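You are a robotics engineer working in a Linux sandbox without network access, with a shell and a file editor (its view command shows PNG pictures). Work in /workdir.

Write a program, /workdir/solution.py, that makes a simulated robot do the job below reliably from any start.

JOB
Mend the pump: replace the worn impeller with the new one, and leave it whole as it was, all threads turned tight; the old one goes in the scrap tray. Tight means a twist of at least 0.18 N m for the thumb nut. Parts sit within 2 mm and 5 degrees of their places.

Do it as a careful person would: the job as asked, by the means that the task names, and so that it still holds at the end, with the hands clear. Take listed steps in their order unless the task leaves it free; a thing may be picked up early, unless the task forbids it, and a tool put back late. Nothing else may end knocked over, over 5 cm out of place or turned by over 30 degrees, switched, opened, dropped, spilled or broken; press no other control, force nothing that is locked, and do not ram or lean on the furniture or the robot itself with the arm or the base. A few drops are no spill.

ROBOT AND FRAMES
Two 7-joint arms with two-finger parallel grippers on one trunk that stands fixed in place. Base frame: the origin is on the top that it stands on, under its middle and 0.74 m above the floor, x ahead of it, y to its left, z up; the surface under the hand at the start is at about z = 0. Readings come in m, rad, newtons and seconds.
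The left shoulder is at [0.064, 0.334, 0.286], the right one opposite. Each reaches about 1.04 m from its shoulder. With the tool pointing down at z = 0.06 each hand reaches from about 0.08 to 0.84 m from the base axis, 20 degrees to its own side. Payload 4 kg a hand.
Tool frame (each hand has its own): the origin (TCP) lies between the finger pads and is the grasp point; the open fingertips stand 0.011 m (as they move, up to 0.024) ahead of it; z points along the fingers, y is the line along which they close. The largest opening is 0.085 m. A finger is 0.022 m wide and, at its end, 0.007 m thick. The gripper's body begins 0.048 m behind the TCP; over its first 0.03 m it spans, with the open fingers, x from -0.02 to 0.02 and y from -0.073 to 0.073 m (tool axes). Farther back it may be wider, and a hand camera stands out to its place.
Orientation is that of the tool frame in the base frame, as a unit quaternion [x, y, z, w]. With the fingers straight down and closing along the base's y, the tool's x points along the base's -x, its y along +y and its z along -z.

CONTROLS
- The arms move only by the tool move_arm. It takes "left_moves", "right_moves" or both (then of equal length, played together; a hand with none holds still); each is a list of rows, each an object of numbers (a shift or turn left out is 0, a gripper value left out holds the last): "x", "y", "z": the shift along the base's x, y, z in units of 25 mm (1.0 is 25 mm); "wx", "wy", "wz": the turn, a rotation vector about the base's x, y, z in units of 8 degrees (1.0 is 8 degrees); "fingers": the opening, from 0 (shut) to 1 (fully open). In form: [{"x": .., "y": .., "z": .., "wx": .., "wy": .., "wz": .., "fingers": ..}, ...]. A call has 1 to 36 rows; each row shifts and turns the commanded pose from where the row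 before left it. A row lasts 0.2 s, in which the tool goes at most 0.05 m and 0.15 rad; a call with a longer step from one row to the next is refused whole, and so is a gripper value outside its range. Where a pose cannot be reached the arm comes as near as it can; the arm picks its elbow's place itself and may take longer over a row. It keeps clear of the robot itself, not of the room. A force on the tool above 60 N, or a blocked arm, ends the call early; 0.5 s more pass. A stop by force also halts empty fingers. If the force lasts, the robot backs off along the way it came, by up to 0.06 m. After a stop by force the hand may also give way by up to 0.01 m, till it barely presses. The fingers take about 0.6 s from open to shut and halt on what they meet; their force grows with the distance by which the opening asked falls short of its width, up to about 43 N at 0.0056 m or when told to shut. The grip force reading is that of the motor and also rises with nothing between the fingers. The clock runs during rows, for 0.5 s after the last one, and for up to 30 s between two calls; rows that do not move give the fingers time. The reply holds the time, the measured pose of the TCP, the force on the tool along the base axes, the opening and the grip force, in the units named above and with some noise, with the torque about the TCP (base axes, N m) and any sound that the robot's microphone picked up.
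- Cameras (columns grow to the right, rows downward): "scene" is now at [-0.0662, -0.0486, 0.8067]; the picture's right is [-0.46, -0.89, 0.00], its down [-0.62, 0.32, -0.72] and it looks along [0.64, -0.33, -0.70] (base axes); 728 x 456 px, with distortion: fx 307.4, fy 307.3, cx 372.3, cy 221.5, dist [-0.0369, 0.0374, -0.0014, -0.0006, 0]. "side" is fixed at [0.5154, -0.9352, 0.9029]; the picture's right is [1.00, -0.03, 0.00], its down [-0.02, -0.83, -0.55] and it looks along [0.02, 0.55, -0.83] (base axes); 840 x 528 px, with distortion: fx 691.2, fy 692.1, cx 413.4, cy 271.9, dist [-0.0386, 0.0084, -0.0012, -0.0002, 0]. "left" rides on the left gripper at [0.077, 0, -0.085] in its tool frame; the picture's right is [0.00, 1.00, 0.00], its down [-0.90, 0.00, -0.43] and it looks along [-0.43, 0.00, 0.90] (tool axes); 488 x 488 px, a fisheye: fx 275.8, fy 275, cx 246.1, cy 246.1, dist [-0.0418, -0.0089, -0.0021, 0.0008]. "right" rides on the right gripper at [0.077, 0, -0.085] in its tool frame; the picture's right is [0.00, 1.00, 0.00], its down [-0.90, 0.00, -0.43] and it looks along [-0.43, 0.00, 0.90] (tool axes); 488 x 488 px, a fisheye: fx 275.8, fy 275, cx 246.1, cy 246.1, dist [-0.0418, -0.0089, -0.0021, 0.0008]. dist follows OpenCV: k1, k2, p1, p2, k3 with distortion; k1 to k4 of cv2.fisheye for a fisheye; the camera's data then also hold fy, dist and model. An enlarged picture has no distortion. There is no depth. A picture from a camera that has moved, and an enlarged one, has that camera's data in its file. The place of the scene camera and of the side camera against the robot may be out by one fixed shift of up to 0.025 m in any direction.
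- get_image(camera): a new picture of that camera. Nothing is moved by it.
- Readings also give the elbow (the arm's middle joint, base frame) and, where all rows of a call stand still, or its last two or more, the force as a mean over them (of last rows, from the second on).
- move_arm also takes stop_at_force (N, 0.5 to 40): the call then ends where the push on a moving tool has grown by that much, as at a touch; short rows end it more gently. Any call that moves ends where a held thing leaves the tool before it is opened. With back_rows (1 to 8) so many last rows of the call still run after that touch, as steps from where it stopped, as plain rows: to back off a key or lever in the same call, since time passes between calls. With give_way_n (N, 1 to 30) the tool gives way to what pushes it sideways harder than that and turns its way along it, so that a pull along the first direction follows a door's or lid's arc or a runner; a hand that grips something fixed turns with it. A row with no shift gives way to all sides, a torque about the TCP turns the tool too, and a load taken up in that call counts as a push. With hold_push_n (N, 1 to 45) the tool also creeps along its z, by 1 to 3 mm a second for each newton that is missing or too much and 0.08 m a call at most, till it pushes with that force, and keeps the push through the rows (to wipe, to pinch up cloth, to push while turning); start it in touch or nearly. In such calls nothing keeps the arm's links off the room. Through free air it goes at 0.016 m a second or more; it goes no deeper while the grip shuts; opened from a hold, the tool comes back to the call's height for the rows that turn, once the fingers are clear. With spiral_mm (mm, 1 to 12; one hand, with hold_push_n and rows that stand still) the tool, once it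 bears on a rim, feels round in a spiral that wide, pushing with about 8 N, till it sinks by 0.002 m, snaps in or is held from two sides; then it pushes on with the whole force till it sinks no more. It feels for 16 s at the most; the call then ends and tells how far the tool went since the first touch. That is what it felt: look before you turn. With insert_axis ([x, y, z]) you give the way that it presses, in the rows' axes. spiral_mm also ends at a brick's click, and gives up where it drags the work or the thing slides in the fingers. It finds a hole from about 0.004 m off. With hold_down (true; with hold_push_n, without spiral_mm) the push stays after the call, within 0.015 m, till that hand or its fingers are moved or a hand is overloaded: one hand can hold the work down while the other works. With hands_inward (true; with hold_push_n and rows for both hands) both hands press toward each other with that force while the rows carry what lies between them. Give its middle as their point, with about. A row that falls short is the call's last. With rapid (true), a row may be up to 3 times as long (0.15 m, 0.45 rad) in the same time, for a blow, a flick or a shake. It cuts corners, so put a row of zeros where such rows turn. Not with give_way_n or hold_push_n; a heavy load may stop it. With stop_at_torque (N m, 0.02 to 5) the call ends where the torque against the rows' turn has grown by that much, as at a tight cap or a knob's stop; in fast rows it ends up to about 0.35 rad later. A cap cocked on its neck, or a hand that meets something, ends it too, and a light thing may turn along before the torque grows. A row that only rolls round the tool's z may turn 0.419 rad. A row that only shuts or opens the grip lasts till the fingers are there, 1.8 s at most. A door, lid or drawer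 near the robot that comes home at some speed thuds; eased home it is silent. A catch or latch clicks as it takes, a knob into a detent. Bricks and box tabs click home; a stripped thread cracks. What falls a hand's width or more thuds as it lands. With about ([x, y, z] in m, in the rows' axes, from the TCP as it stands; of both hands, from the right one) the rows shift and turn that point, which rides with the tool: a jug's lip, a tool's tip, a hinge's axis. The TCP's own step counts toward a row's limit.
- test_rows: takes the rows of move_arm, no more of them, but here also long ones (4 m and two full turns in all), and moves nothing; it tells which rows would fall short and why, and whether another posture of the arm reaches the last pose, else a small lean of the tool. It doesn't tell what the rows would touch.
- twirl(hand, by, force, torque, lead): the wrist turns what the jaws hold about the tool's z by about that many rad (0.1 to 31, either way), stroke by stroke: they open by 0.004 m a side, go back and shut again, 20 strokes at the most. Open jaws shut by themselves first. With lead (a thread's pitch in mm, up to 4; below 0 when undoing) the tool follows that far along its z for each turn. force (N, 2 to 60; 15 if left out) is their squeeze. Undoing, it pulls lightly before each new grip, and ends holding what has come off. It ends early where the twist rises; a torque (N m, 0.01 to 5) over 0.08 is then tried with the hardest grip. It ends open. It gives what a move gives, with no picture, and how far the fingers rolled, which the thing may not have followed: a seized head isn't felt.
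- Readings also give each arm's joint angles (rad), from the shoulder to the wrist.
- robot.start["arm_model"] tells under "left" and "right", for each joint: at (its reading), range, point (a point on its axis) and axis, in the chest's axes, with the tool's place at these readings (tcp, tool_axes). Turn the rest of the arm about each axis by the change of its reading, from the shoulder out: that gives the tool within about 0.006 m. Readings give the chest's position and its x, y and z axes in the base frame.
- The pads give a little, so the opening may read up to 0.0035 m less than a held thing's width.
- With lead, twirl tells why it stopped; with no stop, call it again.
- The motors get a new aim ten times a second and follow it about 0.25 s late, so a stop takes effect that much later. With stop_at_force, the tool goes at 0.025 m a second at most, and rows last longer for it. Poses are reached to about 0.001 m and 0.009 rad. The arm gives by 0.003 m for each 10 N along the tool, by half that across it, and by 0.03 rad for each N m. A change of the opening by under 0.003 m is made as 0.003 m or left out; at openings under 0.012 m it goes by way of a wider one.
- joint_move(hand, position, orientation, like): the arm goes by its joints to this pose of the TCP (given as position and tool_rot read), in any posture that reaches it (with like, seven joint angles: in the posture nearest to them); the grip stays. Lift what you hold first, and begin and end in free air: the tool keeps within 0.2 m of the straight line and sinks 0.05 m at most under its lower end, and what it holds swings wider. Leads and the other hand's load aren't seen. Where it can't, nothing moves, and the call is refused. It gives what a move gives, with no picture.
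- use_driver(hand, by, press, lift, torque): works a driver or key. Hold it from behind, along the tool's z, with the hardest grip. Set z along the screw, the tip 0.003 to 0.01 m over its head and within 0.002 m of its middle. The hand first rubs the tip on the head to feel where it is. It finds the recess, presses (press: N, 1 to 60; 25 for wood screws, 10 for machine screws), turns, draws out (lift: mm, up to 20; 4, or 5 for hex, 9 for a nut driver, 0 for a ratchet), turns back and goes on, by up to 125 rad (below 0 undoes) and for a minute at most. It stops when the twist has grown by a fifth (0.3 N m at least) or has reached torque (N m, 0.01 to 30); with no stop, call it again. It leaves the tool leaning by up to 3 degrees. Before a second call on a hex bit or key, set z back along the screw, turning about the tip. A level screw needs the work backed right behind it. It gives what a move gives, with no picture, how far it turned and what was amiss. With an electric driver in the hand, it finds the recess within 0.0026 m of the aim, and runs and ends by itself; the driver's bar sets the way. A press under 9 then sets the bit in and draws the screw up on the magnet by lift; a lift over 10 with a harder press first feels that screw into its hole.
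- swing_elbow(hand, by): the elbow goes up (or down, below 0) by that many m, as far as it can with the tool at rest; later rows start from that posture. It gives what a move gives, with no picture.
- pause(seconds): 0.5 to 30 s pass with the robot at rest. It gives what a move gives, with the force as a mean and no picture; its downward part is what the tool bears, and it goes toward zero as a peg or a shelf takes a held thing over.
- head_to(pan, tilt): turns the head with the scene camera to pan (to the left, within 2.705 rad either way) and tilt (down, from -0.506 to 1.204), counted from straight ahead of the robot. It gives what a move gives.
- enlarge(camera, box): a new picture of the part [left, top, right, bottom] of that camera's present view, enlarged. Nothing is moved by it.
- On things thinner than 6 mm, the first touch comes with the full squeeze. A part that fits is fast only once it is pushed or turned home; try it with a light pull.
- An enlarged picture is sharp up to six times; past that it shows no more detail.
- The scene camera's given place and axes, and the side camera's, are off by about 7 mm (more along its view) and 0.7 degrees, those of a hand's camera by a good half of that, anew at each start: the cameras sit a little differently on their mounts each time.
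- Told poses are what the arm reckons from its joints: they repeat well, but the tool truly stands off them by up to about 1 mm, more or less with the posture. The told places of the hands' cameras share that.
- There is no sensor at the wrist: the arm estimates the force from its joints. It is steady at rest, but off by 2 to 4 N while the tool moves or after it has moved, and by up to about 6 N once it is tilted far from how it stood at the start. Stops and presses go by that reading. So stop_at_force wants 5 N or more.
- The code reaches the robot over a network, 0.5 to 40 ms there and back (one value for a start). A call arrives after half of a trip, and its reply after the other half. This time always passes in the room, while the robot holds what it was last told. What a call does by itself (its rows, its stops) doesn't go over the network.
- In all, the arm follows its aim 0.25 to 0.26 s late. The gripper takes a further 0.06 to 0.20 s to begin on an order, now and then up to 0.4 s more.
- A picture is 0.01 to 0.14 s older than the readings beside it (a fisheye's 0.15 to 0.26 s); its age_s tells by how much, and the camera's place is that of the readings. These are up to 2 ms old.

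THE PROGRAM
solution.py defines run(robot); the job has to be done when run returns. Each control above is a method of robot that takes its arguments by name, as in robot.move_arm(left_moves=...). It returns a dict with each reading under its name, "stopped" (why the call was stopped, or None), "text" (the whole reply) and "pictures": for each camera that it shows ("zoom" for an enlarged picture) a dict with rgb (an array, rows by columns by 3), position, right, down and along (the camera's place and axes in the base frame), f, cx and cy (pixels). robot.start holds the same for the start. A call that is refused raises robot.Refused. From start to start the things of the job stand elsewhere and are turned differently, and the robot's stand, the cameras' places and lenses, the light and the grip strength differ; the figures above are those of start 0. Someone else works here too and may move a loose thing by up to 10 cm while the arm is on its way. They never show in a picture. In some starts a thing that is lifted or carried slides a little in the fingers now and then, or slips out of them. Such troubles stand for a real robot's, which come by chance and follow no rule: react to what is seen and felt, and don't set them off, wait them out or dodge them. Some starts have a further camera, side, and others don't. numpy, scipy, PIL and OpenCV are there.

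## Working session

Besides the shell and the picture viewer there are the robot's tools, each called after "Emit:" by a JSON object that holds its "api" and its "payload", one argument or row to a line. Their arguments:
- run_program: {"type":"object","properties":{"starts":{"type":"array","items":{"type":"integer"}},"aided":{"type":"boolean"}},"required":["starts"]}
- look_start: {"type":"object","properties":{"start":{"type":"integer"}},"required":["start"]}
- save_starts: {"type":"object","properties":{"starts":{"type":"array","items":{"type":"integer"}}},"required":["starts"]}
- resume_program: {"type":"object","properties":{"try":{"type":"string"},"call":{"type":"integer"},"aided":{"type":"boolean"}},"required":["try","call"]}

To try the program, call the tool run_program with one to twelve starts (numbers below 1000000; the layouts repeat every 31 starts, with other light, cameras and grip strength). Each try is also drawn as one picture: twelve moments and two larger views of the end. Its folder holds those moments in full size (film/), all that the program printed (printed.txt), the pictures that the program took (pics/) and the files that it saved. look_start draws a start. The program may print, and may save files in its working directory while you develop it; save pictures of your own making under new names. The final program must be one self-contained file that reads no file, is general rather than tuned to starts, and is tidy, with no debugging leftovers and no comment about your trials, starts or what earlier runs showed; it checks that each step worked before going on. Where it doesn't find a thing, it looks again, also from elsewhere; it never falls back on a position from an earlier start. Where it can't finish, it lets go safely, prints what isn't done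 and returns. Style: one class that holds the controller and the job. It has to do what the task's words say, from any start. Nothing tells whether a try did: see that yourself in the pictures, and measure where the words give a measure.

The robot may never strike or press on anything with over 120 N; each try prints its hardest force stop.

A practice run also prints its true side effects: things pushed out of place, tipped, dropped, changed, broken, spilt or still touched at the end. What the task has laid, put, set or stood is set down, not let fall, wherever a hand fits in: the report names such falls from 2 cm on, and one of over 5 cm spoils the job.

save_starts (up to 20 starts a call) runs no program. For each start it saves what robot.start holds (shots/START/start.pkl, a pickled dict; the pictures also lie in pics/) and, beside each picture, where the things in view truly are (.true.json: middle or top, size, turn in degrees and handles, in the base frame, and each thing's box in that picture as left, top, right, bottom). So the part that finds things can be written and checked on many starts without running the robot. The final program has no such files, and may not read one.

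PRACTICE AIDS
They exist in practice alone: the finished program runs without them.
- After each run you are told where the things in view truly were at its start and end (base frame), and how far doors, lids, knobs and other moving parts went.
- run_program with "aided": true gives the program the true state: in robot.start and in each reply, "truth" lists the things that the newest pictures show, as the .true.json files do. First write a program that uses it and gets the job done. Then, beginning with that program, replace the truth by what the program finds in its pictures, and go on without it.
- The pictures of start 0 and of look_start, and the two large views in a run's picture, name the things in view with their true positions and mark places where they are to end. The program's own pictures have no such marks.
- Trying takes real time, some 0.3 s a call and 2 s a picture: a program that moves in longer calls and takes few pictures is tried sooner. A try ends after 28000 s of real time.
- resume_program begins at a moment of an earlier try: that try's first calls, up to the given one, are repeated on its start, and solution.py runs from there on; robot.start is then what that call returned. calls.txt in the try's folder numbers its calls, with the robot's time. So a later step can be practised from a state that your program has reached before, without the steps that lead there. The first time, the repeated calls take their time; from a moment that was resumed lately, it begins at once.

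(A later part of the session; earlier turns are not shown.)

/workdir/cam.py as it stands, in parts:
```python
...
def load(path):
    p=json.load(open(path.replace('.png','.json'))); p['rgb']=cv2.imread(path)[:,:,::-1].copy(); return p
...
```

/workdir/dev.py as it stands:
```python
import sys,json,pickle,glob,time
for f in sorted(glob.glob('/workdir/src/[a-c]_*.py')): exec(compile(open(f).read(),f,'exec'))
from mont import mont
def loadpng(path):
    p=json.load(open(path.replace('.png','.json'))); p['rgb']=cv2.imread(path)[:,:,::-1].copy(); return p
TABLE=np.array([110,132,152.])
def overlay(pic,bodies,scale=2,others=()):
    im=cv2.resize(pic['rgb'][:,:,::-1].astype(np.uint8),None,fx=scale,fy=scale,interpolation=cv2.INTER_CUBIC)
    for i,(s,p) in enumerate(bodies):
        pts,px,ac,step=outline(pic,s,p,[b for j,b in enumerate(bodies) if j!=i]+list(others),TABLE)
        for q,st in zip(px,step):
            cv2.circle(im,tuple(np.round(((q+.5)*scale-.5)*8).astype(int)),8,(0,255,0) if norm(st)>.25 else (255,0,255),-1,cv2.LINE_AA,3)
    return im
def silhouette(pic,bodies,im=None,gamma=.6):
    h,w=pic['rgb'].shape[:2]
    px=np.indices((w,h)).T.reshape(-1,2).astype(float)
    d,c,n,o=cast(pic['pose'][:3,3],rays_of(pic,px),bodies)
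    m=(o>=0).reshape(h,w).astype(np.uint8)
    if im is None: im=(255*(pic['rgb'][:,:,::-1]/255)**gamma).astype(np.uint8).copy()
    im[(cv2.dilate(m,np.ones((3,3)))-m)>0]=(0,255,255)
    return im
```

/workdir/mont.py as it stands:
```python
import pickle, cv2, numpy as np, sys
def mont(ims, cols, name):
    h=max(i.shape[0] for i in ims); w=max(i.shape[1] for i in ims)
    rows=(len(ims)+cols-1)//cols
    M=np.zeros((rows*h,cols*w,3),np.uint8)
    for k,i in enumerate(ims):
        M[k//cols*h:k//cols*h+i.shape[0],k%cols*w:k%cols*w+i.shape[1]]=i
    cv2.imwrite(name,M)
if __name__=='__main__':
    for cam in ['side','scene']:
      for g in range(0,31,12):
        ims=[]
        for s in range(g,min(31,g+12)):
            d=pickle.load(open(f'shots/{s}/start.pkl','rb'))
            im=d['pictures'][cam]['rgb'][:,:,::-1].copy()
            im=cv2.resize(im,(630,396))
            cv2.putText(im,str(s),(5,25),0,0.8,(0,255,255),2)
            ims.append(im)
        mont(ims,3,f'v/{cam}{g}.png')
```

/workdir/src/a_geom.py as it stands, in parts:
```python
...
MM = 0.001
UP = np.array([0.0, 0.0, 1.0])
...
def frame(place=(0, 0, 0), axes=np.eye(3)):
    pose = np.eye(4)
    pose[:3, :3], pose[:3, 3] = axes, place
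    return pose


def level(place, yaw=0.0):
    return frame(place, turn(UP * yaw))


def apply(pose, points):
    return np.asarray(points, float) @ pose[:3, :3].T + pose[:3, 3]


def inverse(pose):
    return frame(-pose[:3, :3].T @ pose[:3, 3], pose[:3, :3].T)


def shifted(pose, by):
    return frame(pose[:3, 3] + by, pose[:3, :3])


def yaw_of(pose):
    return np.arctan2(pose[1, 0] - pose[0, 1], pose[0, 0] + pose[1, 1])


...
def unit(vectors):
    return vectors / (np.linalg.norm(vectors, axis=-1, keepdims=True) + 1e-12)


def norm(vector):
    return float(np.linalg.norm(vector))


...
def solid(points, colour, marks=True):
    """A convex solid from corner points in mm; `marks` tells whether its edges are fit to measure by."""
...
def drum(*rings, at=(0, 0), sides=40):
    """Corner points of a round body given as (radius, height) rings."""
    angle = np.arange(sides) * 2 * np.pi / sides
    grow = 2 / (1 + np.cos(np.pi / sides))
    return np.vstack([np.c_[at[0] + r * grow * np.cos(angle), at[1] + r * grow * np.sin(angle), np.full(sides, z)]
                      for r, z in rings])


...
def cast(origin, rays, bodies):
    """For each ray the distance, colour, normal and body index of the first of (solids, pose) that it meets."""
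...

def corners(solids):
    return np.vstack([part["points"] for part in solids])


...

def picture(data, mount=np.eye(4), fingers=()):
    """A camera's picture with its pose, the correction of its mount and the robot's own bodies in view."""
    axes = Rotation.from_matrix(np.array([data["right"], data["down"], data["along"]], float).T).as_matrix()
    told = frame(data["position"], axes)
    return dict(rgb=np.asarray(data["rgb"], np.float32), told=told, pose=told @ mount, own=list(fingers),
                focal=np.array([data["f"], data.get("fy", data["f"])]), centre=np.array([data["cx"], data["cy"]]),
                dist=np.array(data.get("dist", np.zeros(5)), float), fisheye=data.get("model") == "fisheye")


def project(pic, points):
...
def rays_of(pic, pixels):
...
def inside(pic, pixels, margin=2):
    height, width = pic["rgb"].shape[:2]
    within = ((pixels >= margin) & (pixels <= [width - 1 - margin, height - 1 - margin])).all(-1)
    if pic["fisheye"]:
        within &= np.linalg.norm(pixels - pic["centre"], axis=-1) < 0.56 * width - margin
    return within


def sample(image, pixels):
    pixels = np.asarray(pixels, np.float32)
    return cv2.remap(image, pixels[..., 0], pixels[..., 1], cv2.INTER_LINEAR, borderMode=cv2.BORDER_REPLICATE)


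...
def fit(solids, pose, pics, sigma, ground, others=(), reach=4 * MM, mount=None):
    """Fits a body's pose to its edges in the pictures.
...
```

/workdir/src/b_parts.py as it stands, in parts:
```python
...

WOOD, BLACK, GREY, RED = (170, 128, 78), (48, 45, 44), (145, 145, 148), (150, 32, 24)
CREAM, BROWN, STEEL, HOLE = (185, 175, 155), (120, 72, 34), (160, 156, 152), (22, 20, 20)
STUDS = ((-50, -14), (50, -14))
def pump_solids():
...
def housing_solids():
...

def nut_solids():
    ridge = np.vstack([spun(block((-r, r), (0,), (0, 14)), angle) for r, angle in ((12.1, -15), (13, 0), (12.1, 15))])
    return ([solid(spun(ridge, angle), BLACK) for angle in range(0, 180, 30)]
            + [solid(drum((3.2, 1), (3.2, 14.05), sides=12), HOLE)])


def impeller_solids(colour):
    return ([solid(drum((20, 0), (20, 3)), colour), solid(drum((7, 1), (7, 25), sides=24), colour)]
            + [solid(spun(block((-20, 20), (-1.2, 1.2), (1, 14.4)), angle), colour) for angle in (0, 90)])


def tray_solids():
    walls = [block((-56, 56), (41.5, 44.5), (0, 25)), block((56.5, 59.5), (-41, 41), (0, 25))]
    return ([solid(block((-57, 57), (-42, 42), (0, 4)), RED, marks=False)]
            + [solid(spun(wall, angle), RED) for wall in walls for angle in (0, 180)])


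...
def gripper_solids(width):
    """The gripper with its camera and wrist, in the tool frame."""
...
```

View /workdir/v/m.png

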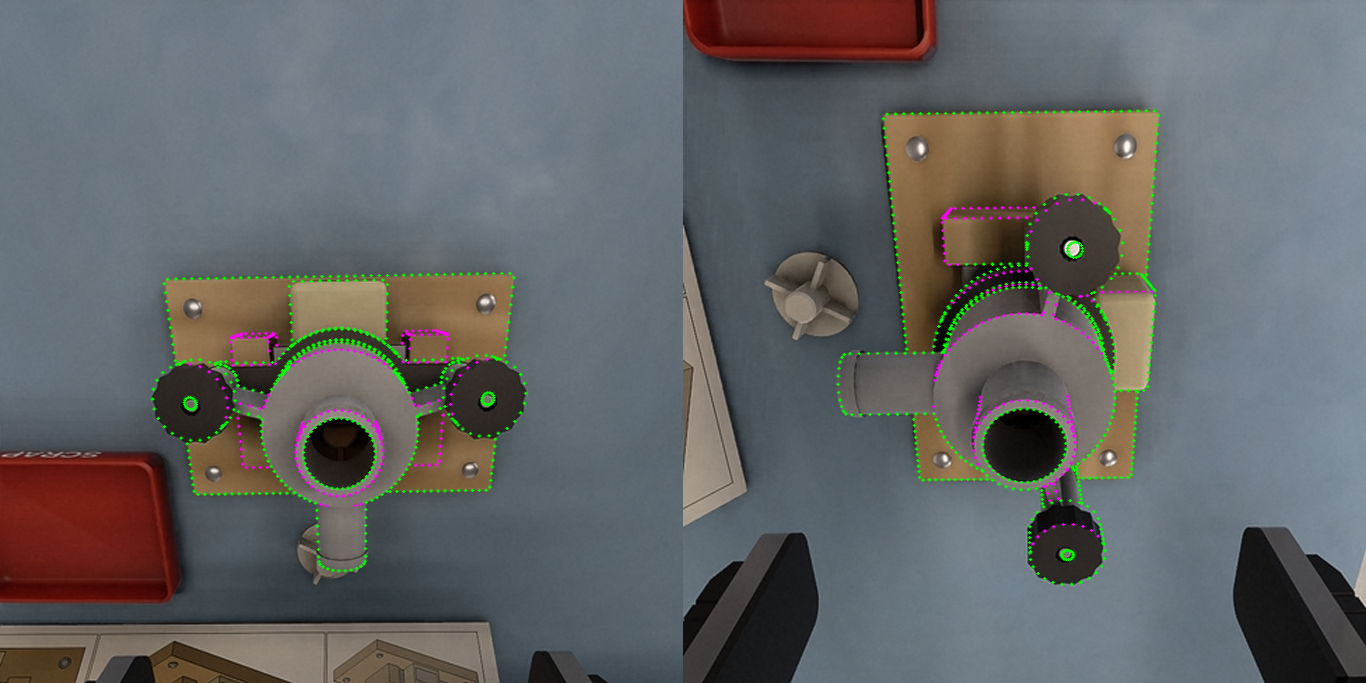

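```bash
cd /workdir; python3 - <<'E'
s=open('src/b_parts.py').read()
i=s.index('def nut_solids'); j=s.index('def impeller_solids')
s=s[:i]+'''def nut_solids():
    return [solid(drum((12.6, 0), (12.6, 14), sides=24), BLACK), solid(drum((3.2, 1), (3.2, 14.05), sides=12), HOLE)]


'''+s[j:]
open('src/b_parts.py','w').write(s)
s=open('src/a_geom.py').read()
s=s.replace('''def corners(solids):''','''def joined(bodies):
    """The solids of several (solids, pose) as one body."""
    return [solid(apply(pose, part["points"]) / MM, part["colour"], part["marks"])
            for solids, pose in bodies for part in solids]


def corners(solids):''')
s+='''

# ---------------------------------------------------------------- searching a picture for a model

def tones(rgb):
    """Brightness and two hue values, on a scale on which a change of the light is a small shift."""
    return (np.log(rgb + 15) @ [[0.2, 1, -0.5], [0.2, 0, 1], [0.2, -1, -0.5]]).astype(np.float32)


def grid(middle, cell, count):
    """A level square of (2 * count + 1)^2 points; the first index runs along x."""
    x, y = np.mgrid[-count:count + 1, -count:count + 1] * cell
    return middle + np.dstack([x, y, 0 * x])


def colours_at(pic, points, others):
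    """The picture's colours at a grid of points, and where these are in view and not hidden by known bodies."""
    eye, flat = pic["pose"][:3, 3], points.reshape(-1, 3)
    pixels = project(pic, flat)
    shown = inside(pic, pixels) & (cast(eye, unit(flat - eye), [*others, *pic["own"]])[3] < 0)
    return sample(pic["rgb"], pixels.reshape(*points.shape[:2], 2)), shown.reshape(points.shape[:2])


def search(solids, rests, pic, middle, radius, ground, others=()):
    """Slides renderings of a body in its resting poses over a picture; returns (score, pose), best first."""
    eye, points = pic["pose"][:3, 3], np.vstack([apply(rest, corners(solids)) for rest in rests])
    extent = np.linalg.norm(points[:, :2], axis=1).max()
    cell, stride = extent / 13, max(0.05, 0.4 * extent)
    half, slide = 20, int(stride / cell) + 1
    found = []
    for spot in grid(np.r_[middle[:2], 0], 2 * stride, int(radius / stride / 2 + 0.5)).reshape(-1, 3):
        centre = spot + UP * (points[:, 2].min() + points[:, 2].max()) / 2
        if norm((spot - middle)[:2]) > radius + stride:
            continue
        patch, shown = colours_at(pic, grid(centre, cell, half + slide), others)
        if shown[half:-half, half:-half].mean() < 0.05:
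            continue
        patch[~shown] = (100, 100, 100) if ground is None else ground
        patch, rays = tones(patch), unit(grid(centre, cell, half).reshape(-1, 3) - eye)
        for rest in rests:
            _, colour, normal, owner = cast(eye, rays, [(solids, shifted(rest, spot))])
            colour *= 0.65 + 0.35 * normal[:, 2:]
            mask = (owner == 0).reshape(2 * half + 1, -1).astype(np.float32)
            if ground is not None:
                colour[owner < 0] = ground
                mask = cv2.dilate(mask, cv2.getStructuringElement(cv2.MORPH_ELLIPSE, (9, 9)))
            model = tones(colour).reshape(*mask.shape, 3)
            brighter = cv2.matchTemplate(patch[..., 0].copy(), mask, cv2.TM_CCORR) - (model[..., 0] * mask).sum()
            error = cv2.matchTemplate(patch, model, cv2.TM_SQDIFF, mask=mask) - 0.9 * brighter ** 2 / mask.sum()
            score = 1 - error / (model[mask > 0].var(0).sum() * mask.sum())
            best = np.unravel_index(score.argmax(), score.shape)
            found.append((float(score[best]), shifted(rest, spot + np.r_[np.array(best) - slide, 0] * cell)))
    found.sort(key=lambda hit: -hit[0])
    apart = []
    for score, pose in found:
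        if all(norm(pose[:3, 3] - other[:3, 3]) > extent for _, other in apart):
            apart.append((score, pose))
    return apart
'''
open('src/a_geom.py','w').write(s)
E
cat > t3.py <<'E'
exec(open('/workdir/dev.py').read())
whole=joined([(pump_solids(),np.eye(4)),(housing_solids(),level([0,0,.075]))]+[(nut_solids(),level([x*MM,y*MM,.109])) for x,y in STUDS])
def truth(s):
    T={}
    for f in glob.glob(f'shots/{s}/pics/*.true.json'):
        for t in json.load(open(f))['things']:
            if 'centre' in t: T[t['name']]=t
    return T
def toolof(d,h): return frame(d[h+'_position'],Rotation.from_quat(d[h+'_tool_rot']).as_matrix())
if __name__=='__main__':
  for s in map(int,sys.argv[1:]):
    d=pickle.load(open(f'shots/{s}/start.pkl','rb')); T=truth(s)
    out=[]
    t=time.time()
    for h in ('right','left'):
        tool=toolof(d,h); pic=picture(d['pictures'][h],np.eye(4),[(gripper_solids(.085),tool)])
        r=search(whole,[level([0,0,0],a) for a in np.radians(np.arange(0,360,20))],pic,tool[:3,3],.3,None)
        out+=[(sc,p,h,pic) for sc,p in r[:2]]
    out.sort(key=lambda x:-x[0])
    sc,p,h,pic=out[0]
    col,sh=colours_at(pic,grid(p[:3,3],.005,26),[(whole,p)]); g=np.median(col[sh],0)
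    p2,share=fit(whole,p,[pic],[.02,.02,1e-4,1e-4,1e-4,.2],g,reach=15*MM)
    e=lambda p:((p[:2,3]-T['pump gasket']['centre'][:2])/MM).round().tolist()+[round(np.degrees(yaw_of(p)))]
    line=f'{s} {h} {[round(o[0],2) for o in out[:3]]} {e(p)} {e(p2)} {share:.2f} {g.round()} {time.time()-t:.0f}s'
    t=time.time()
    r=search(impeller_solids(CREAM),[np.eye(4)],pic,p2[:3,3],.3,g,[(whole,p2)])
    line+=f" | imp {[round(x[0],2) for x in r[:3]]} {((r[0][1][:2,3]-T['new impeller']['centre'][:2])/MM).round()}"
    r=search(tray_solids(),[level([0,0,0],a) for a in np.radians(np.arange(0,180,15))],pic,p2[:3,3],.35,g,[(whole,p2)])
    line+=f" | tray {[round(x[0],2) for x in r[:3]]} {apply(inverse(p2),r[0][1][:3,3])[:2].round(2)} {time.time()-t:.0f}s"
    print(line,flush=True)
E
export OMP_NUM_THREADS=1; (python3 t3.py $(seq 0 15) > v/a.txt &  python3 t3.py $(seq 16 30) > v/b.txt; wait); cat v/a.txt v/b.txt
python3 -c "
import pickle;d=pickle.load(open('/workdir/shots/2/start.pkl','rb'))
for h in('left','right'): print(h,d[h+'_joint angles'],d[h+'_elbow'],d['arm_model'][h])"
```

```text
0 right [0.38, -0.02, -0.17] [3.0, -1.0, -40] [-0.0, 0.0, -44] 0.85 [ 95. 103. 109.] 6s | imp [0.22, -0.08, -0.15] [-3.  4.] | tray [0.72, -0.17, -0.23] [0.17 0.08] 3s
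1 right [0.46, 0.15, -0.03] [-1.0, -2.0, -40] [1.0, -5.0, -45] 0.79 [134. 147. 153.] 6s | imp [0.69, -0.19, -0.21] [ 0. -6.] | tray [0.77, -0.17, -0.27] [ 0.19 -0.  ] 2s
2 left [0.26, -0.07, -0.07] [-1.0, 4.0, 40] [0.0, 1.0, 45] 0.76 [146. 170. 179.] 6s | imp [0.47, -0.15, -0.16] [-2.  0.] | tray [-0.19, -0.25, -0.27] [0.07 0.22] 3s
3 right [0.41, 0.09, -0.22] [2.0, -1.0, -40] [-1.0, -0.0, -45] 0.80 [131. 140. 147.] 5s | imp [0.56, -0.59, -0.62] [-3.  1.] | tray [0.66, -0.11, -0.24] [ 0.18 -0.03] 3s
4 right [0.42, -0.02, -0.25] [-1.0, -2.0, -40] [0.0, 0.0, -46] 0.59 [ 86.  98. 105.] 6s | imp [0.43, -0.14, -0.21] [-7.  6.] | tray [0.59, -0.26, -0.32] [ 0.18 -0.03] 3s
5 right [0.24, -0.03, -0.07] [-5.0, -1.0, -40] [-0.0, -1.0, -45] 0.72 [116. 131. 138.] 6s | imp [0.61, -0.1, -0.12] [ 1. -1.] | tray [0.71, -0.22, -0.31] [ 0.16 -0.  ] 2s
6 right [0.21, -0.08, -0.39] [-3.0, 3.0, -40] [-4.0, 3.0, -45] 0.81 [118. 135. 151.] 6s | imp [0.02, -0.13, -0.14] [-8.  4.] | tray [0.71, -0.31, -0.32] [0.17 0.04] 2s
7 right [0.4, 0.18, -0.13] [-2.0, 1.0, -40] [-2.0, -0.0, -45] 0.78 [120. 137. 148.] 5s | imp [0.71, -0.17, -0.17] [-3. -2.] | tray [-0.14, -0.25, -0.31] [0.09 0.2 ] 2s
8 right [0.35, 0.1, -0.03] [3.0, -1.0, -40] [1.0, -1.0, -45] 0.74 [114. 126. 131.] 5s | imp [0.65, -0.18, -0.26] [-0.  1.] | tray [0.73, -0.18, -0.35] [0.23 0.02] 2s
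9 right [0.19, -0.14, -0.37] [-8.0, -1.0, -40] [-9.0, -2.0, -45] 0.79 [122. 139. 150.] 5s | imp [0.6, -0.17, -0.2] [-9. -4.] | tray [0.75, -0.18, -0.22] [0.21 0.03] 2s
10 right [0.35, -0.07, -0.39] [5.0, 3.0, -40] [3.0, 4.0, -45] 0.70 [110. 126. 137.] 5s | imp [0.62, -0.16, -0.2] [5. 2.] | tray [0.7, -0.18, -0.33] [ 0.18 -0.05] 2s
11 right [0.41, 0.11, -0.25] [-8.0, -2.0, -40] [-5.0, -1.0, -45] 0.66 [109. 117. 124.] 5s | imp [0.48, -0.49, -0.56] [-2. -5.] | tray [0.51, -0.18, -0.31] [ 0.22 -0.02] 2s
12 right [0.29, 0.15, -0.19] [-1.0, -6.0, -40] [1.0, -6.0, -45] 0.72 [ 99. 123. 141.] 5s | imp [0.44, 0.05, 0.04] [ 1. -4.] | tray [0.74, -0.24, -0.24] [ 0.18 -0.  ] 2s
13 right [0.39, -0.09, -0.31] [7.0, -1.0, -40] [6.0, 1.0, -46] 0.72 [171. 187. 196.] 5s | imp [0.37, -0.18, -0.22] [1. 2.] | tray [0.73, -0.13, -0.22] [0.22 0.03] 2s
14 right [0.24, -0.15, -0.58] [-6.0, -5.0, -40] [-2.0, -4.0, -45] 0.80 [105. 126. 144.] 5s | imp [0.48, 0.02, 0.0] [-5. -4.] | tray [0.72, -0.19, -0.24] [0.2  0.04] 2s
15 right [0.41, -0.07, -0.35] [3.0, 0.0, -40] [2.0, -2.0, -45] 0.71 [118. 136. 141.] 5s | imp [0.67, -0.18, -0.29] [-2. -1.] | tray [0.77, -0.15, -0.32] [0.23 0.03] 2s
16 right [0.39, -0.07, -0.13] [-0.0, 1.0, -40] [2.0, -3.0, -45] 0.73 [ 82.  95. 106.] 6s | imp [0.57, 0.01, -0.09] [ 0. -4.] | tray [0.76, -0.19, -0.25] [0.2  0.05] 3s
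17 right [0.21, -0.03, -0.21] [-1.0, -3.0, -40] [1.0, 0.0, -46] 0.78 [110. 134. 153.] 6s | imp [0.59, -0.0, -0.01] [0. 1.] | tray [0.74, -0.18, -0.2] [0.24 0.01] 2s
18 right [0.33, 0.09, -0.19] [-3.0, 4.0, -40] [3.0, 1.0, -45] 0.78 [81. 93. 96.] 5s | imp [0.36, -0.19, -0.39] [2. 1.] | tray [0.84, -0.17, -0.19] [0.16 0.12] 2s
19 right [0.1, 0.07, -0.11] [1.0, -3.0, -40] [-2.0, -6.0, -45] 0.73 [ 87. 102. 116.] 5s | imp [0.68, 0.11, 0.1] [-2. -7.] | tray [0.79, -0.22, -0.24] [0.2  0.02] 3s
20 right [0.11, -0.15, -0.47] [-0.0, 5.0, -40] [-3.0, 3.0, -45] 0.79 [104. 125. 143.] 6s | imp [0.65, -0.01, -0.04] [-2.  0.] | tray [0.71, -0.2, -0.27] [ 0.17 -0.07] 3s
21 right [0.28, -0.42, -0.56] [3.0, -1.0, -40] [3.0, -1.0, -45] 0.74 [109. 134. 159.] 6s | imp [0.55, 0.09, 0.08] [ 3. -2.] | tray [0.79, -0.2, -0.27] [0.23 0.08] 2s
22 right [0.11, -0.4, -0.55] [4.0, -3.0, -40] [2.0, -2.0, -46] 0.78 [133. 161. 195.] 6s | imp [0.47, 0.06, 0.06] [ 0. -2.] | tray [0.21, -0.24, -0.24] [0.24 0.03] 2s
23 right [0.39, -0.16, -0.16] [-4.0, -5.0, -40] [-2.0, -5.0, -45] 0.80 [112. 131. 139.] 5s | imp [0.68, -0.05, -0.1] [-2. -7.] | tray [0.75, -0.22, -0.37] [0.19 0.06] 2s
24 right [0.36, 0.02, -0.39] [0.0, -2.0, -40] [-3.0, 1.0, -45] 0.70 [108. 123. 130.] 5s | imp [0.63, -0.34, -0.36] [-3. -2.] | tray [0.6, -0.16, -0.19] [ 0.14 -0.1 ] 2s
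25 right [0.31, 0.05, 0.0] [5.0, 1.0, -40] [4.0, -1.0, -45] 0.87 [130. 149. 162.] 5s | imp [0.62, -0.06, -0.09] [ 3. -1.] | tray [0.74, -0.21, -0.24] [0.24 0.02] 2s
26 right [0.42, 0.03, -0.17] [4.0, -9.0, -40] [3.0, -5.0, -45] 0.72 [157. 176. 180.] 5s | imp [0.29, -0.37, -0.41] [-0. -4.] | tray [0.55, -0.19, -0.3] [0.2  0.05] 2s
27 right [0.41, -0.18, -0.43] [-1.0, -2.0, -40] [1.0, -2.0, -45] 0.73 [130. 147. 160.] 5s | imp [0.51, -0.12, -0.15] [-4. -1.] | tray [0.81, -0.17, -0.29] [ 0.19 -0.08] 2s
28 right [0.31, -0.21, -0.26] [-6.0, 5.0, -40] [-3.0, 4.0, -45] 0.77 [ 82.  97. 109.] 5s | imp [0.47, 0.02, -0.03] [-4.  3.] | tray [0.8, -0.18, -0.35] [ 0.19 -0.09] 2s
29 right [0.17, -0.07, -0.46] [-0.0, 1.0, -40] [-2.0, 3.0, -45] 0.86 [119. 136. 149.] 5s | imp [0.61, -0.05, -0.09] [-3.  3.] | tray [0.55, -0.19, -0.37] [ 0.2  -0.05] 2s
30 right [0.27, -0.03, -0.35] [-3.0, 2.0, -40] [-5.0, 3.0, -45] 0.72 [119. 133. 140.] 5s | imp [0.61, -0.22, -0.27] [-5. -1.] | tray [0.67, -0.19, -0.42] [0.18 0.03] 2s
left [0.291, 0.173, 0.726, 1.658, -0.12, 1.353, -2.688] [0.1351, 0.3151, 0.7] {'at': [0.29095, 0.17279, 0.72553, 1.65876, -0.11956, 1.3528, -2.68781], 'range': [[-3.05433, 3.05433], [-2.19911, 2.19911], [-3.05433, 3.05433], [0.03491, 2.53073], [-3.05433, 3.05433], [-2.04204, 2.04204], [-3.05433, 3.05433]], 'point': [[0.06, 0.33, -0.1283], [0.0615, 0.3351, 0.0], [0.098, 0.3309, 0.2073], [0.1353, 0.3148, 0.4138], [0.321, 0.398, 0.3683], [0.4141, 0.4431, 0.3456], [0.4146, 0.4427, 0.1782]], 'axis': [[0.0, 0.0, -1.0], [0.2868, 0.958, 0.0], [0.1647, -0.0493, 0.9851], [-0.4117, 0.9042, 0.114], [0.8784, 0.427, -0.2146], [-0.4377, 0.8991, -0.0025], [0.0026, -0.0015, -1.0]], 'slides': [False, False, False, False, False, False, False], 'tcp': [0.415, 0.4424, 0.0361], 'tool_axes': [[-1.0,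 0.0007, -0.0026], [0.0007, 1.0, -0.0015], [0.0026, -0.0015, -1.0]]}
right [0.852, 0.353, 0.065, 1.201, -0.021, 1.59, 2.351] [0.16, -0.2241, 0.6809] {'at': [0.85085, 0.35186, 0.06388, 1.20079, -0.02129, 1.59034, 2.35009], 'range': [[-3.05433, 3.05433], [-2.19911, 2.19911], [-3.05433, 3.05433], [0.03491, 2.53073], [-3.05433, 3.05433], [-2.04204, 2.04204], [-3.05433, 3.05433]], 'point': [[0.06, -0.33, -0.1283], [0.064, -0.3335, 0.0], [0.1166, -0.2832, 0.1975], [0.1599, -0.2242, 0.3949], [0.3019, -0.0715, 0.3987], [0.3762, 0.0039, 0.4007], [0.376, 0.0039, 0.2332]], 'axis': [[0.0, 0.0, 1.0], [-0.7519, 0.6593, 0.0], [-0.2272, -0.2591, -0.9387], [-0.7108, 0.703, -0.022], [-0.7028, -0.7112, -0.0189], [-0.7113, 0.7029, -0.0007], [0.0, 0.001, 1.0]], 'slides': [False, False, False, False, False, False, False], 'tcp': [0.376, 0.0038, 0.0912], 'tool_axes': [[-1.0, 0.0001, 0.0], [0.0001, 1.0, -0.001], [0.0, -0.001, -1.0]]}
```

```bash
cd /workdir; cat > t4.py <<'E'
exec(open('/workdir/t3.py').read().split("if __name__")[0])
import collections
acc=collections.defaultdict(list)
for s in range(0,31):
    d=pickle.load(open(f'shots/{s}/start.pkl','rb')); T=truth(s); h='left' if s==2 else 'right'
    tool=toolof(d,h); pic=picture(d['pictures'][h],np.eye(4),[(gripper_solids(.085),tool)])
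    p=level(np.r_[T['pump gasket']['centre'][:2],0],np.radians(T['pump gasket']['yaw']))
    col,sh=colours_at(pic,grid(p[:3,3],.005,26),[(whole,p)]); g=np.median(col[sh],0)
    p,share=fit(whole,p,[pic],[.02,.02,1e-4,1e-4,1e-4,.2],g,reach=15*MM)
    B=[(whole,p)]
    r=search(impeller_solids(CREAM),[np.eye(4)],pic,np.array(T['new impeller']['centre']),.01,g,B)
    if r[0][0]>.3: B.append((impeller_solids(CREAM),r[0][1]))
    r=search(tray_solids(),[level([0,0,0],a) for a in np.radians(np.arange(0,180,15))],pic,apply(p,[.2,0,0]),.1,g,B)
    if r[0][0]>.5: B.append((tray_solids(),r[0][1]))
    px=np.indices((488,488)).T.reshape(-1,2).astype(float)
    dd,c,n,o=cast(pic['pose'][:3,3],rays_of(pic,px),B+pic['own'])
    rgb=pic['rgb'].reshape(-1,3)
    gain=g.mean()/131
    acc['g'].append(g/gain)
    ok=(o>=0)&(o<len(B))
    for cc in np.unique(c[ok],axis=0):
        for top in (0,1):
            m=ok&(c==cc).all(1)&((n[:,2]>.7)==top)
            if m.sum()>15: acc[(tuple(cc.astype(int).tolist()),top)].append(np.median(rgb[m],0)/gain)
for k in acc: print(k,len(acc[k]),np.median(acc[k],0).round(),np.std(acc[k],0).round())
E
python3 t4.py
```

```text
g 31 [116. 133. 143.] [5. 1. 5.]
((22, 20, 20), 1) 31 [39. 39. 38.] [ 9.  9. 10.]
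((48, 45, 44), 0) 31 [42. 39. 34.] [13. 12. 10.]
((48, 45, 44), 1) 31 [40. 38. 37.] [7. 6. 6.]
((80, 76, 76), 0) 30 [54. 48. 41.] [13. 12. 12.]
((80, 76, 76), 1) 31 [42. 40. 38.] [16. 15. 14.]
((145, 145, 148), 0) 31 [115. 118. 116.] [14. 13. 14.]
((145, 145, 148), 1) 31 [133. 132. 129.] [ 9. 10. 12.]
((150, 32, 24), 0) 30 [107.  37.  31.] [18.  9. 10.]
((150, 32, 24), 1) 30 [144.  45.  34.] [20. 12. 14.]
((170, 128, 78), 0) 31 [100.  84.  62.] [14. 12. 11.]
((170, 128, 78), 1) 31 [141. 117.  81.] [7. 6. 7.]
((190, 175, 130), 0) 30 [132. 125. 107.] [20. 20. 21.]
((190, 175, 130), 1) 31 [168. 157. 118.] [12. 10.  9.]
((185, 175, 155), 0) 29 [153. 148. 139.] [22. 22. 24.]
((185, 175, 155), 1) 29 [169. 165. 152.] [21. 21. 22.]
```

```bash
cd /workdir; python3 - <<'E'
s=open('src/b_parts.py').read()
s=s.replace('''WOOD, BLACK, GREY, RED = (170, 128, 78), (48, 45, 44), (145, 145, 148), (150, 32, 24)
CREAM, BROWN, STEEL, HOLE = (185, 175, 155), (120, 72, 34), (160, 156, 152), (22, 20, 20)''','''WOOD, BLACK, GREY, RED = (143, 117, 81), (43, 41, 39), (133, 132, 130), (144, 45, 34)
CREAM, BROWN, STEEL, HOLE = (169, 165, 152), (112, 72, 38), (150, 148, 145), (22, 22, 22)''').replace('(190, 175, 130)','(168, 157, 118)').replace('(80, 76, 76)','(60, 57, 54)')
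open('src/b_parts.py','w').write(s)
s=open('src/a_geom.py').read()
s=s.replace('''    return (np.log(rgb + 15) @ [[0.2, 1, -0.5], [0.2, 0, 1], [0.2, -1, -0.5]]).astype(np.float32)''','''    values = np.log(rgb + 15) @ [[0.2, 1, -0.5], [0.2, 0, 1], [0.2, -1, -0.5]]
    return cv2.GaussianBlur(values.astype(np.float32), (0, 0), 0.7)''')
s=s.replace("colour *= 0.65 + 0.35 * normal[:, 2:]","colour *= 0.75 + 0.25 * normal[:, 2:]")
s=s.replace('''            if ground is not None:
                colour[owner < 0] = ground
''','''            colour[owner < 0] = backdrop
            if ground is not None:
''').replace("patch[~shown] = (100, 100, 100) if ground is None else ground","patch[~shown] = backdrop").replace("    found = []\n","    backdrop, found = (120, 120, 120) if ground is None else ground, []\n")
s=s.replace("model = tones(colour).reshape(*mask.shape, 3)","model = tones(colour.reshape(*mask.shape, 3))")
s=s.replace('''def picture(data, mount=np.eye(4), fingers=()):
    """A camera's picture with its pose, the correction of its mount and the robot's own bodies in view."""''','''def picture(data, mount=np.eye(4), own=(), light=1.0):
    """A camera's picture, evened out for the light, with its corrected pose and the robot's own bodies in view."""''').replace('''rgb=np.asarray(data["rgb"], np.float32), told=told, pose=told @ mount, own=list(fingers),''','''rgb=(data["rgb"] / light).astype(np.float32), told=told, pose=told @ mount, own=list(own),''')
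s=s.replace('''def search(''','''def light_on(pic, solids, pose):
    """How much brighter than its model a body shows in a picture, for red, green and blue."""
    eye, points = pic["pose"][:3, 3], grid(pose[:3, 3], 0.004, 40)
    seen, shown = colours_at(pic, points, [])
    _, colour, normal, _ = cast(eye, unit(points[shown] - eye), [(solids, pose)])
    lit = (normal[:, 2] > 0.7) & (colour.mean(1) > 100)
    return np.median(seen[shown][lit] / colour[lit], 0)


def search(''')
open('src/a_geom.py','w').write(s)
s=open('t3.py').read()
s=s.replace("""    e=lambda""","""    L=light_on(pic,whole,p2); pic['rgb']=(pic['rgb']/L).astype(np.float32); g=g/L
    e=lambda""").replace("{g.round()}","{g.round()} {L.round(2)}").replace("{e(p)} ","")
open('t3.py','w').write(s)
E
export OMP_NUM_THREADS=1; (python3 t3.py $(seq 0 15) > v/a.txt &  python3 t3.py $(seq 16 30) > v/b.txt; wait); cat v/a.txt v/b.txt | cut -c1-200 | sed 's/  */ /g'
```

```text
0 right [0.53, -0.02, -0.12] [-0.0, 0.0, -44] 0.85 [119. 135. 147.] [0.82 0.78 0.76] 6s | imp [0.09, -0.19, -0.38] [-3. 4.] | tray [0.82, -0.03, -0.11] [0.17 0.08] 2s
1 right [0.71, 0.14, 0.01] [1.0, -5.0, -45] 0.79 [113. 126. 134.] [1.18 1.17 1.14] 6s | imp [0.84, -0.33, -0.37] [-0. -6.] | tray [0.92, -0.1, -0.23] [ 0.19 -0. ] 2s
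2 left [0.36, 0.03, -0.0] [0.0, 1.0, 45] 0.73 [116. 129. 134.] [1.25 1.31 1.34] 6s | imp [0.51, -0.69, -0.75] [-2. 0.] | tray [-0.11, -0.2, -0.23] [0.07 0.22] 2s
3 right [0.59, 0.17, -0.18] [-2.0, -0.0, -45] 0.79 [113. 126. 134.] [1.15 1.11 1.1 ] 6s | imp [0.73, -0.84, -0.92] [-3. 1.] | tray [0.85, -0.05, -0.2] [ 0.18 -0.03] 3s
4 right [0.56, 0.08, -0.3] [0.0, 0.0, -46] 0.59 [116. 133. 150.] [0.74 0.74 0.7 ] 6s | imp [0.49, -0.71, -0.74] [-7. 6.] | tray [0.7, -0.14, -0.31] [ 0.17 -0.03] 3s
5 right [0.44, 0.08, -0.08] [-0.0, -1.0, -45] 0.72 [120. 132. 142.] [0.95 0.97 0.96] 6s | imp [0.74, -0.75, -0.8] [ 1. -1.] | tray [0.84, -0.11, -0.2] [ 0.16 -0. ] 3s
6 right [0.3, -0.03, -0.54] [-4.0, 3.0, -45] 0.80 [104. 113. 120.] [1.13 1.19 1.25] 6s | imp [0.22, -0.64, -0.81] [-6. 6.] | tray [0.87, -0.25, -0.27] [0.17 0.04] 2s
7 right [0.61, 0.08, -0.08] [-2.0, -0.0, -45] 0.78 [122. 138. 148.] [0.99 0.99 1. ] 6s | imp [0.78, -0.82, -0.87] [-3. -2.] | tray [-0.04, -0.17, -0.29] [0.08 0.2 ] 2s
8 right [0.55, 0.02, -0.1] [1.0, -1.0, -45] 0.75 [119. 134. 146.] [0.96 0.94 0.9 ] 6s | imp [0.75, -0.36, -0.43] [-0. 1.] | tray [0.86, -0.09, -0.33] [0.23 0.02] 2s
9 right [0.41, -0.08, -0.41] [-9.0, -2.0, -45] 0.79 [123. 139. 151.] [1. 1. 1.] 6s | imp [0.65, -0.83, -0.86] [-9. -4.] | tray [0.88, -0.09, -0.14] [0.21 0.03] 2s
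10 right [0.5, 0.01, -0.48] [3.0, 4.0, -45] 0.73 [121. 135. 149.] [0.92 0.94 0.92] 6s | imp [0.72, -0.79, -0.9] [5. 2.] | tray [0.85, -0.05, -0.27] [ 0.18 -0.05] 3s
11 right [0.46, 0.23, -0.18] [-5.0, -1.0, -45] 0.71 [123. 142. 155.] [0.89 0.83 0.8 ] 6s | imp [0.63, -0.63, -0.64] [-2. -5.] | tray [0.64, -0.09, -0.12] [ 0.22 -0.02] 3s
12 right [0.39, 0.17, -0.2] [1.0, -6.0, -45] 0.73 [103. 116. 127.] [0.96 1.06 1.11] 6s | imp [0.68, -0.52, -0.65] [ 1. -6.] | tray [0.88, -0.11, -0.14] [0.18 0. ] 3s
13 right [0.52, -0.04, -0.38] [6.0, 1.0, -46] 0.71 [123. 136. 145.] [1.39 1.37 1.35] 6s | imp [0.78, -0.14, -0.33] [1. 0.] | tray [0.88, -0.09, -0.2] [0.22 0.03] 2s
14 right [0.47, -0.09, -0.87] [-2.0, -4.0, -45] 0.79 [116. 133. 145.] [0.9 0.95 0.99] 6s | imp [0.55, -0.97, -1.01] [-5. -4.] | tray [0.89, -0.09, -0.12] [0.2 0.04] 3s
15 right [0.49, 0.0, -0.45] [2.0, -2.0, -45] 0.71 [117. 133. 146.] [1.01 1.02 0.96] 6s | imp [0.77, -0.34, -0.51] [-2. -1.] | tray [0.87, -0.05, -0.27] [0.23 0.03] 2s
16 right [0.63, -0.02, -0.1] [2.0, -3.0, -45] 0.73 [113. 131. 144.] [0.73 0.73 0.73] 6s | imp [0.6, -0.82, -0.87] [ 0. -4.] | tray [0.86, -0.05, -0.12] [0.2 0.05] 2s
17 right [0.43, -0.03, -0.24] [1.0, 0.0, -46] 0.81 [113. 132. 143.] [0.97 1.01 1.05] 6s | imp [0.71, -0.59, -0.7] [0. 1.] | tray [0.89, -0.08, -0.09] [0.23 0.01] 2s
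18 right [0.37, 0.2, -0.24] [3.0, 1.0, -45] 0.78 [116. 137. 158.] [0.68 0.67 0.6 ] 6s | imp [0.52, -0.54, -0.68] [2. 1.] | tray [0.85, -0.02, -0.03] [0.16 0.12] 2s
19 right [0.2, 0.06, -0.04] [-2.0, -6.0, -45] 0.74 [121. 140. 155.] [0.72 0.73 0.74] 6s | imp [0.74, -0.52, -0.79] [-2. -7.] | tray [0.9, -0.1, -0.1] [0.2 0.02] 3s
20 right [0.24, -0.12, -0.55] [-3.0, 3.0, -45] 0.81 [116. 133. 147.] [0.9 0.93 0.97] 6s | imp [0.79, -0.8, -0.97] [-2. 0.] | tray [0.87, -0.08, -0.19] [ 0.17 -0.07] 3s
21 right [0.38, -0.45, -0.63] [3.0, -1.0, -45] 0.73 [119. 137. 149.] [0.92 0.98 1.07] 6s | imp [0.82, -0.66, -0.69] [ 3. -2.] | tray [0.93, -0.09, -0.16] [0.23 0.08] 3s
22 right [0.2, -0.46, -0.66] [2.0, -2.0, -46] 0.78 [115. 131. 140.] [1.16 1.23 1.39] 6s | imp [0.83, -0.55, -0.65] [ 0. -2.] | tray [0.38, -0.16, -0.17] [0.24 0.03] 2s
23 right [0.63, -0.07, -0.12] [-2.0, -5.0, -45] 0.82 [119. 136. 148.] [0.94 0.96 0.94] 6s | imp [0.76, -0.51, -0.57] [-3. -7.] | tray [0.9, -0.12, -0.32] [0.19 0.06] 3s
24 right [0.5, 0.18, -0.44] [-3.0, 1.0, -45] 0.73 [117. 133. 148.] [0.92 0.92 0.88] 6s | imp [0.69, -0.7, -0.74] [-4. -2.] | tray [0.72, -0.05, -0.09] [ 0.14 -0.1 ] 2s
25 right [0.56, 0.2, 0.11] [4.0, -1.0, -45] 0.87 [120. 138. 148.] [1.09 1.08 1.09] 6s | imp [0.81, -0.43, -0.47] [ 3. -1.] | tray [0.89, -0.13, -0.19] [0.24 0.02] 2s
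26 right [0.44, 0.15, -0.3] [3.0, -5.0, -45] 0.72 [123. 141. 152.] [1.28 1.24 1.18] 6s | imp [0.61, -0.29, -0.38] [-0. -4.] | tray [0.66, -0.15, -0.28] [0.2 0.05] 3s
27 right [0.57, -0.13, -0.64] [0.0, -2.0, -45] 0.73 [113. 130. 142.] [1.15 1.13 1.13] 6s | imp [0.71, -0.41, -0.58] [-4. -1.] | tray [0.93, -0.11, -0.24] [ 0.19 -0.08] 3s
28 right [0.49, -0.19, -0.21] [-4.0, 4.0, -45] 0.78 [112. 132. 148.] [0.73 0.73 0.74] 6s | imp [0.52, -0.54, -0.59] [-4. 3.] | tray [0.93, -0.04, -0.3] [ 0.19 -0.09] 3s
29 right [0.34, -0.05, -0.7] [-2.0, 3.0, -45] 0.86 [116. 130. 139.] [1.03 1.05 1.08] 6s | imp [0.75, -0.49, -0.84] [-3. 1.] | tray [0.71, -0.1, -0.32] [ 0.2 -0.05] 2s
30 right [0.45, 0.01, -0.41] [-5.0, 3.0, -45] 0.72 [112. 124. 134.] [1.06 1.07 1.05] 6s | imp [0.66, -0.74, -0.76] [-5. -1.] | tray [0.79, -0.09, -0.39] [0.19 0.03] 3s
```

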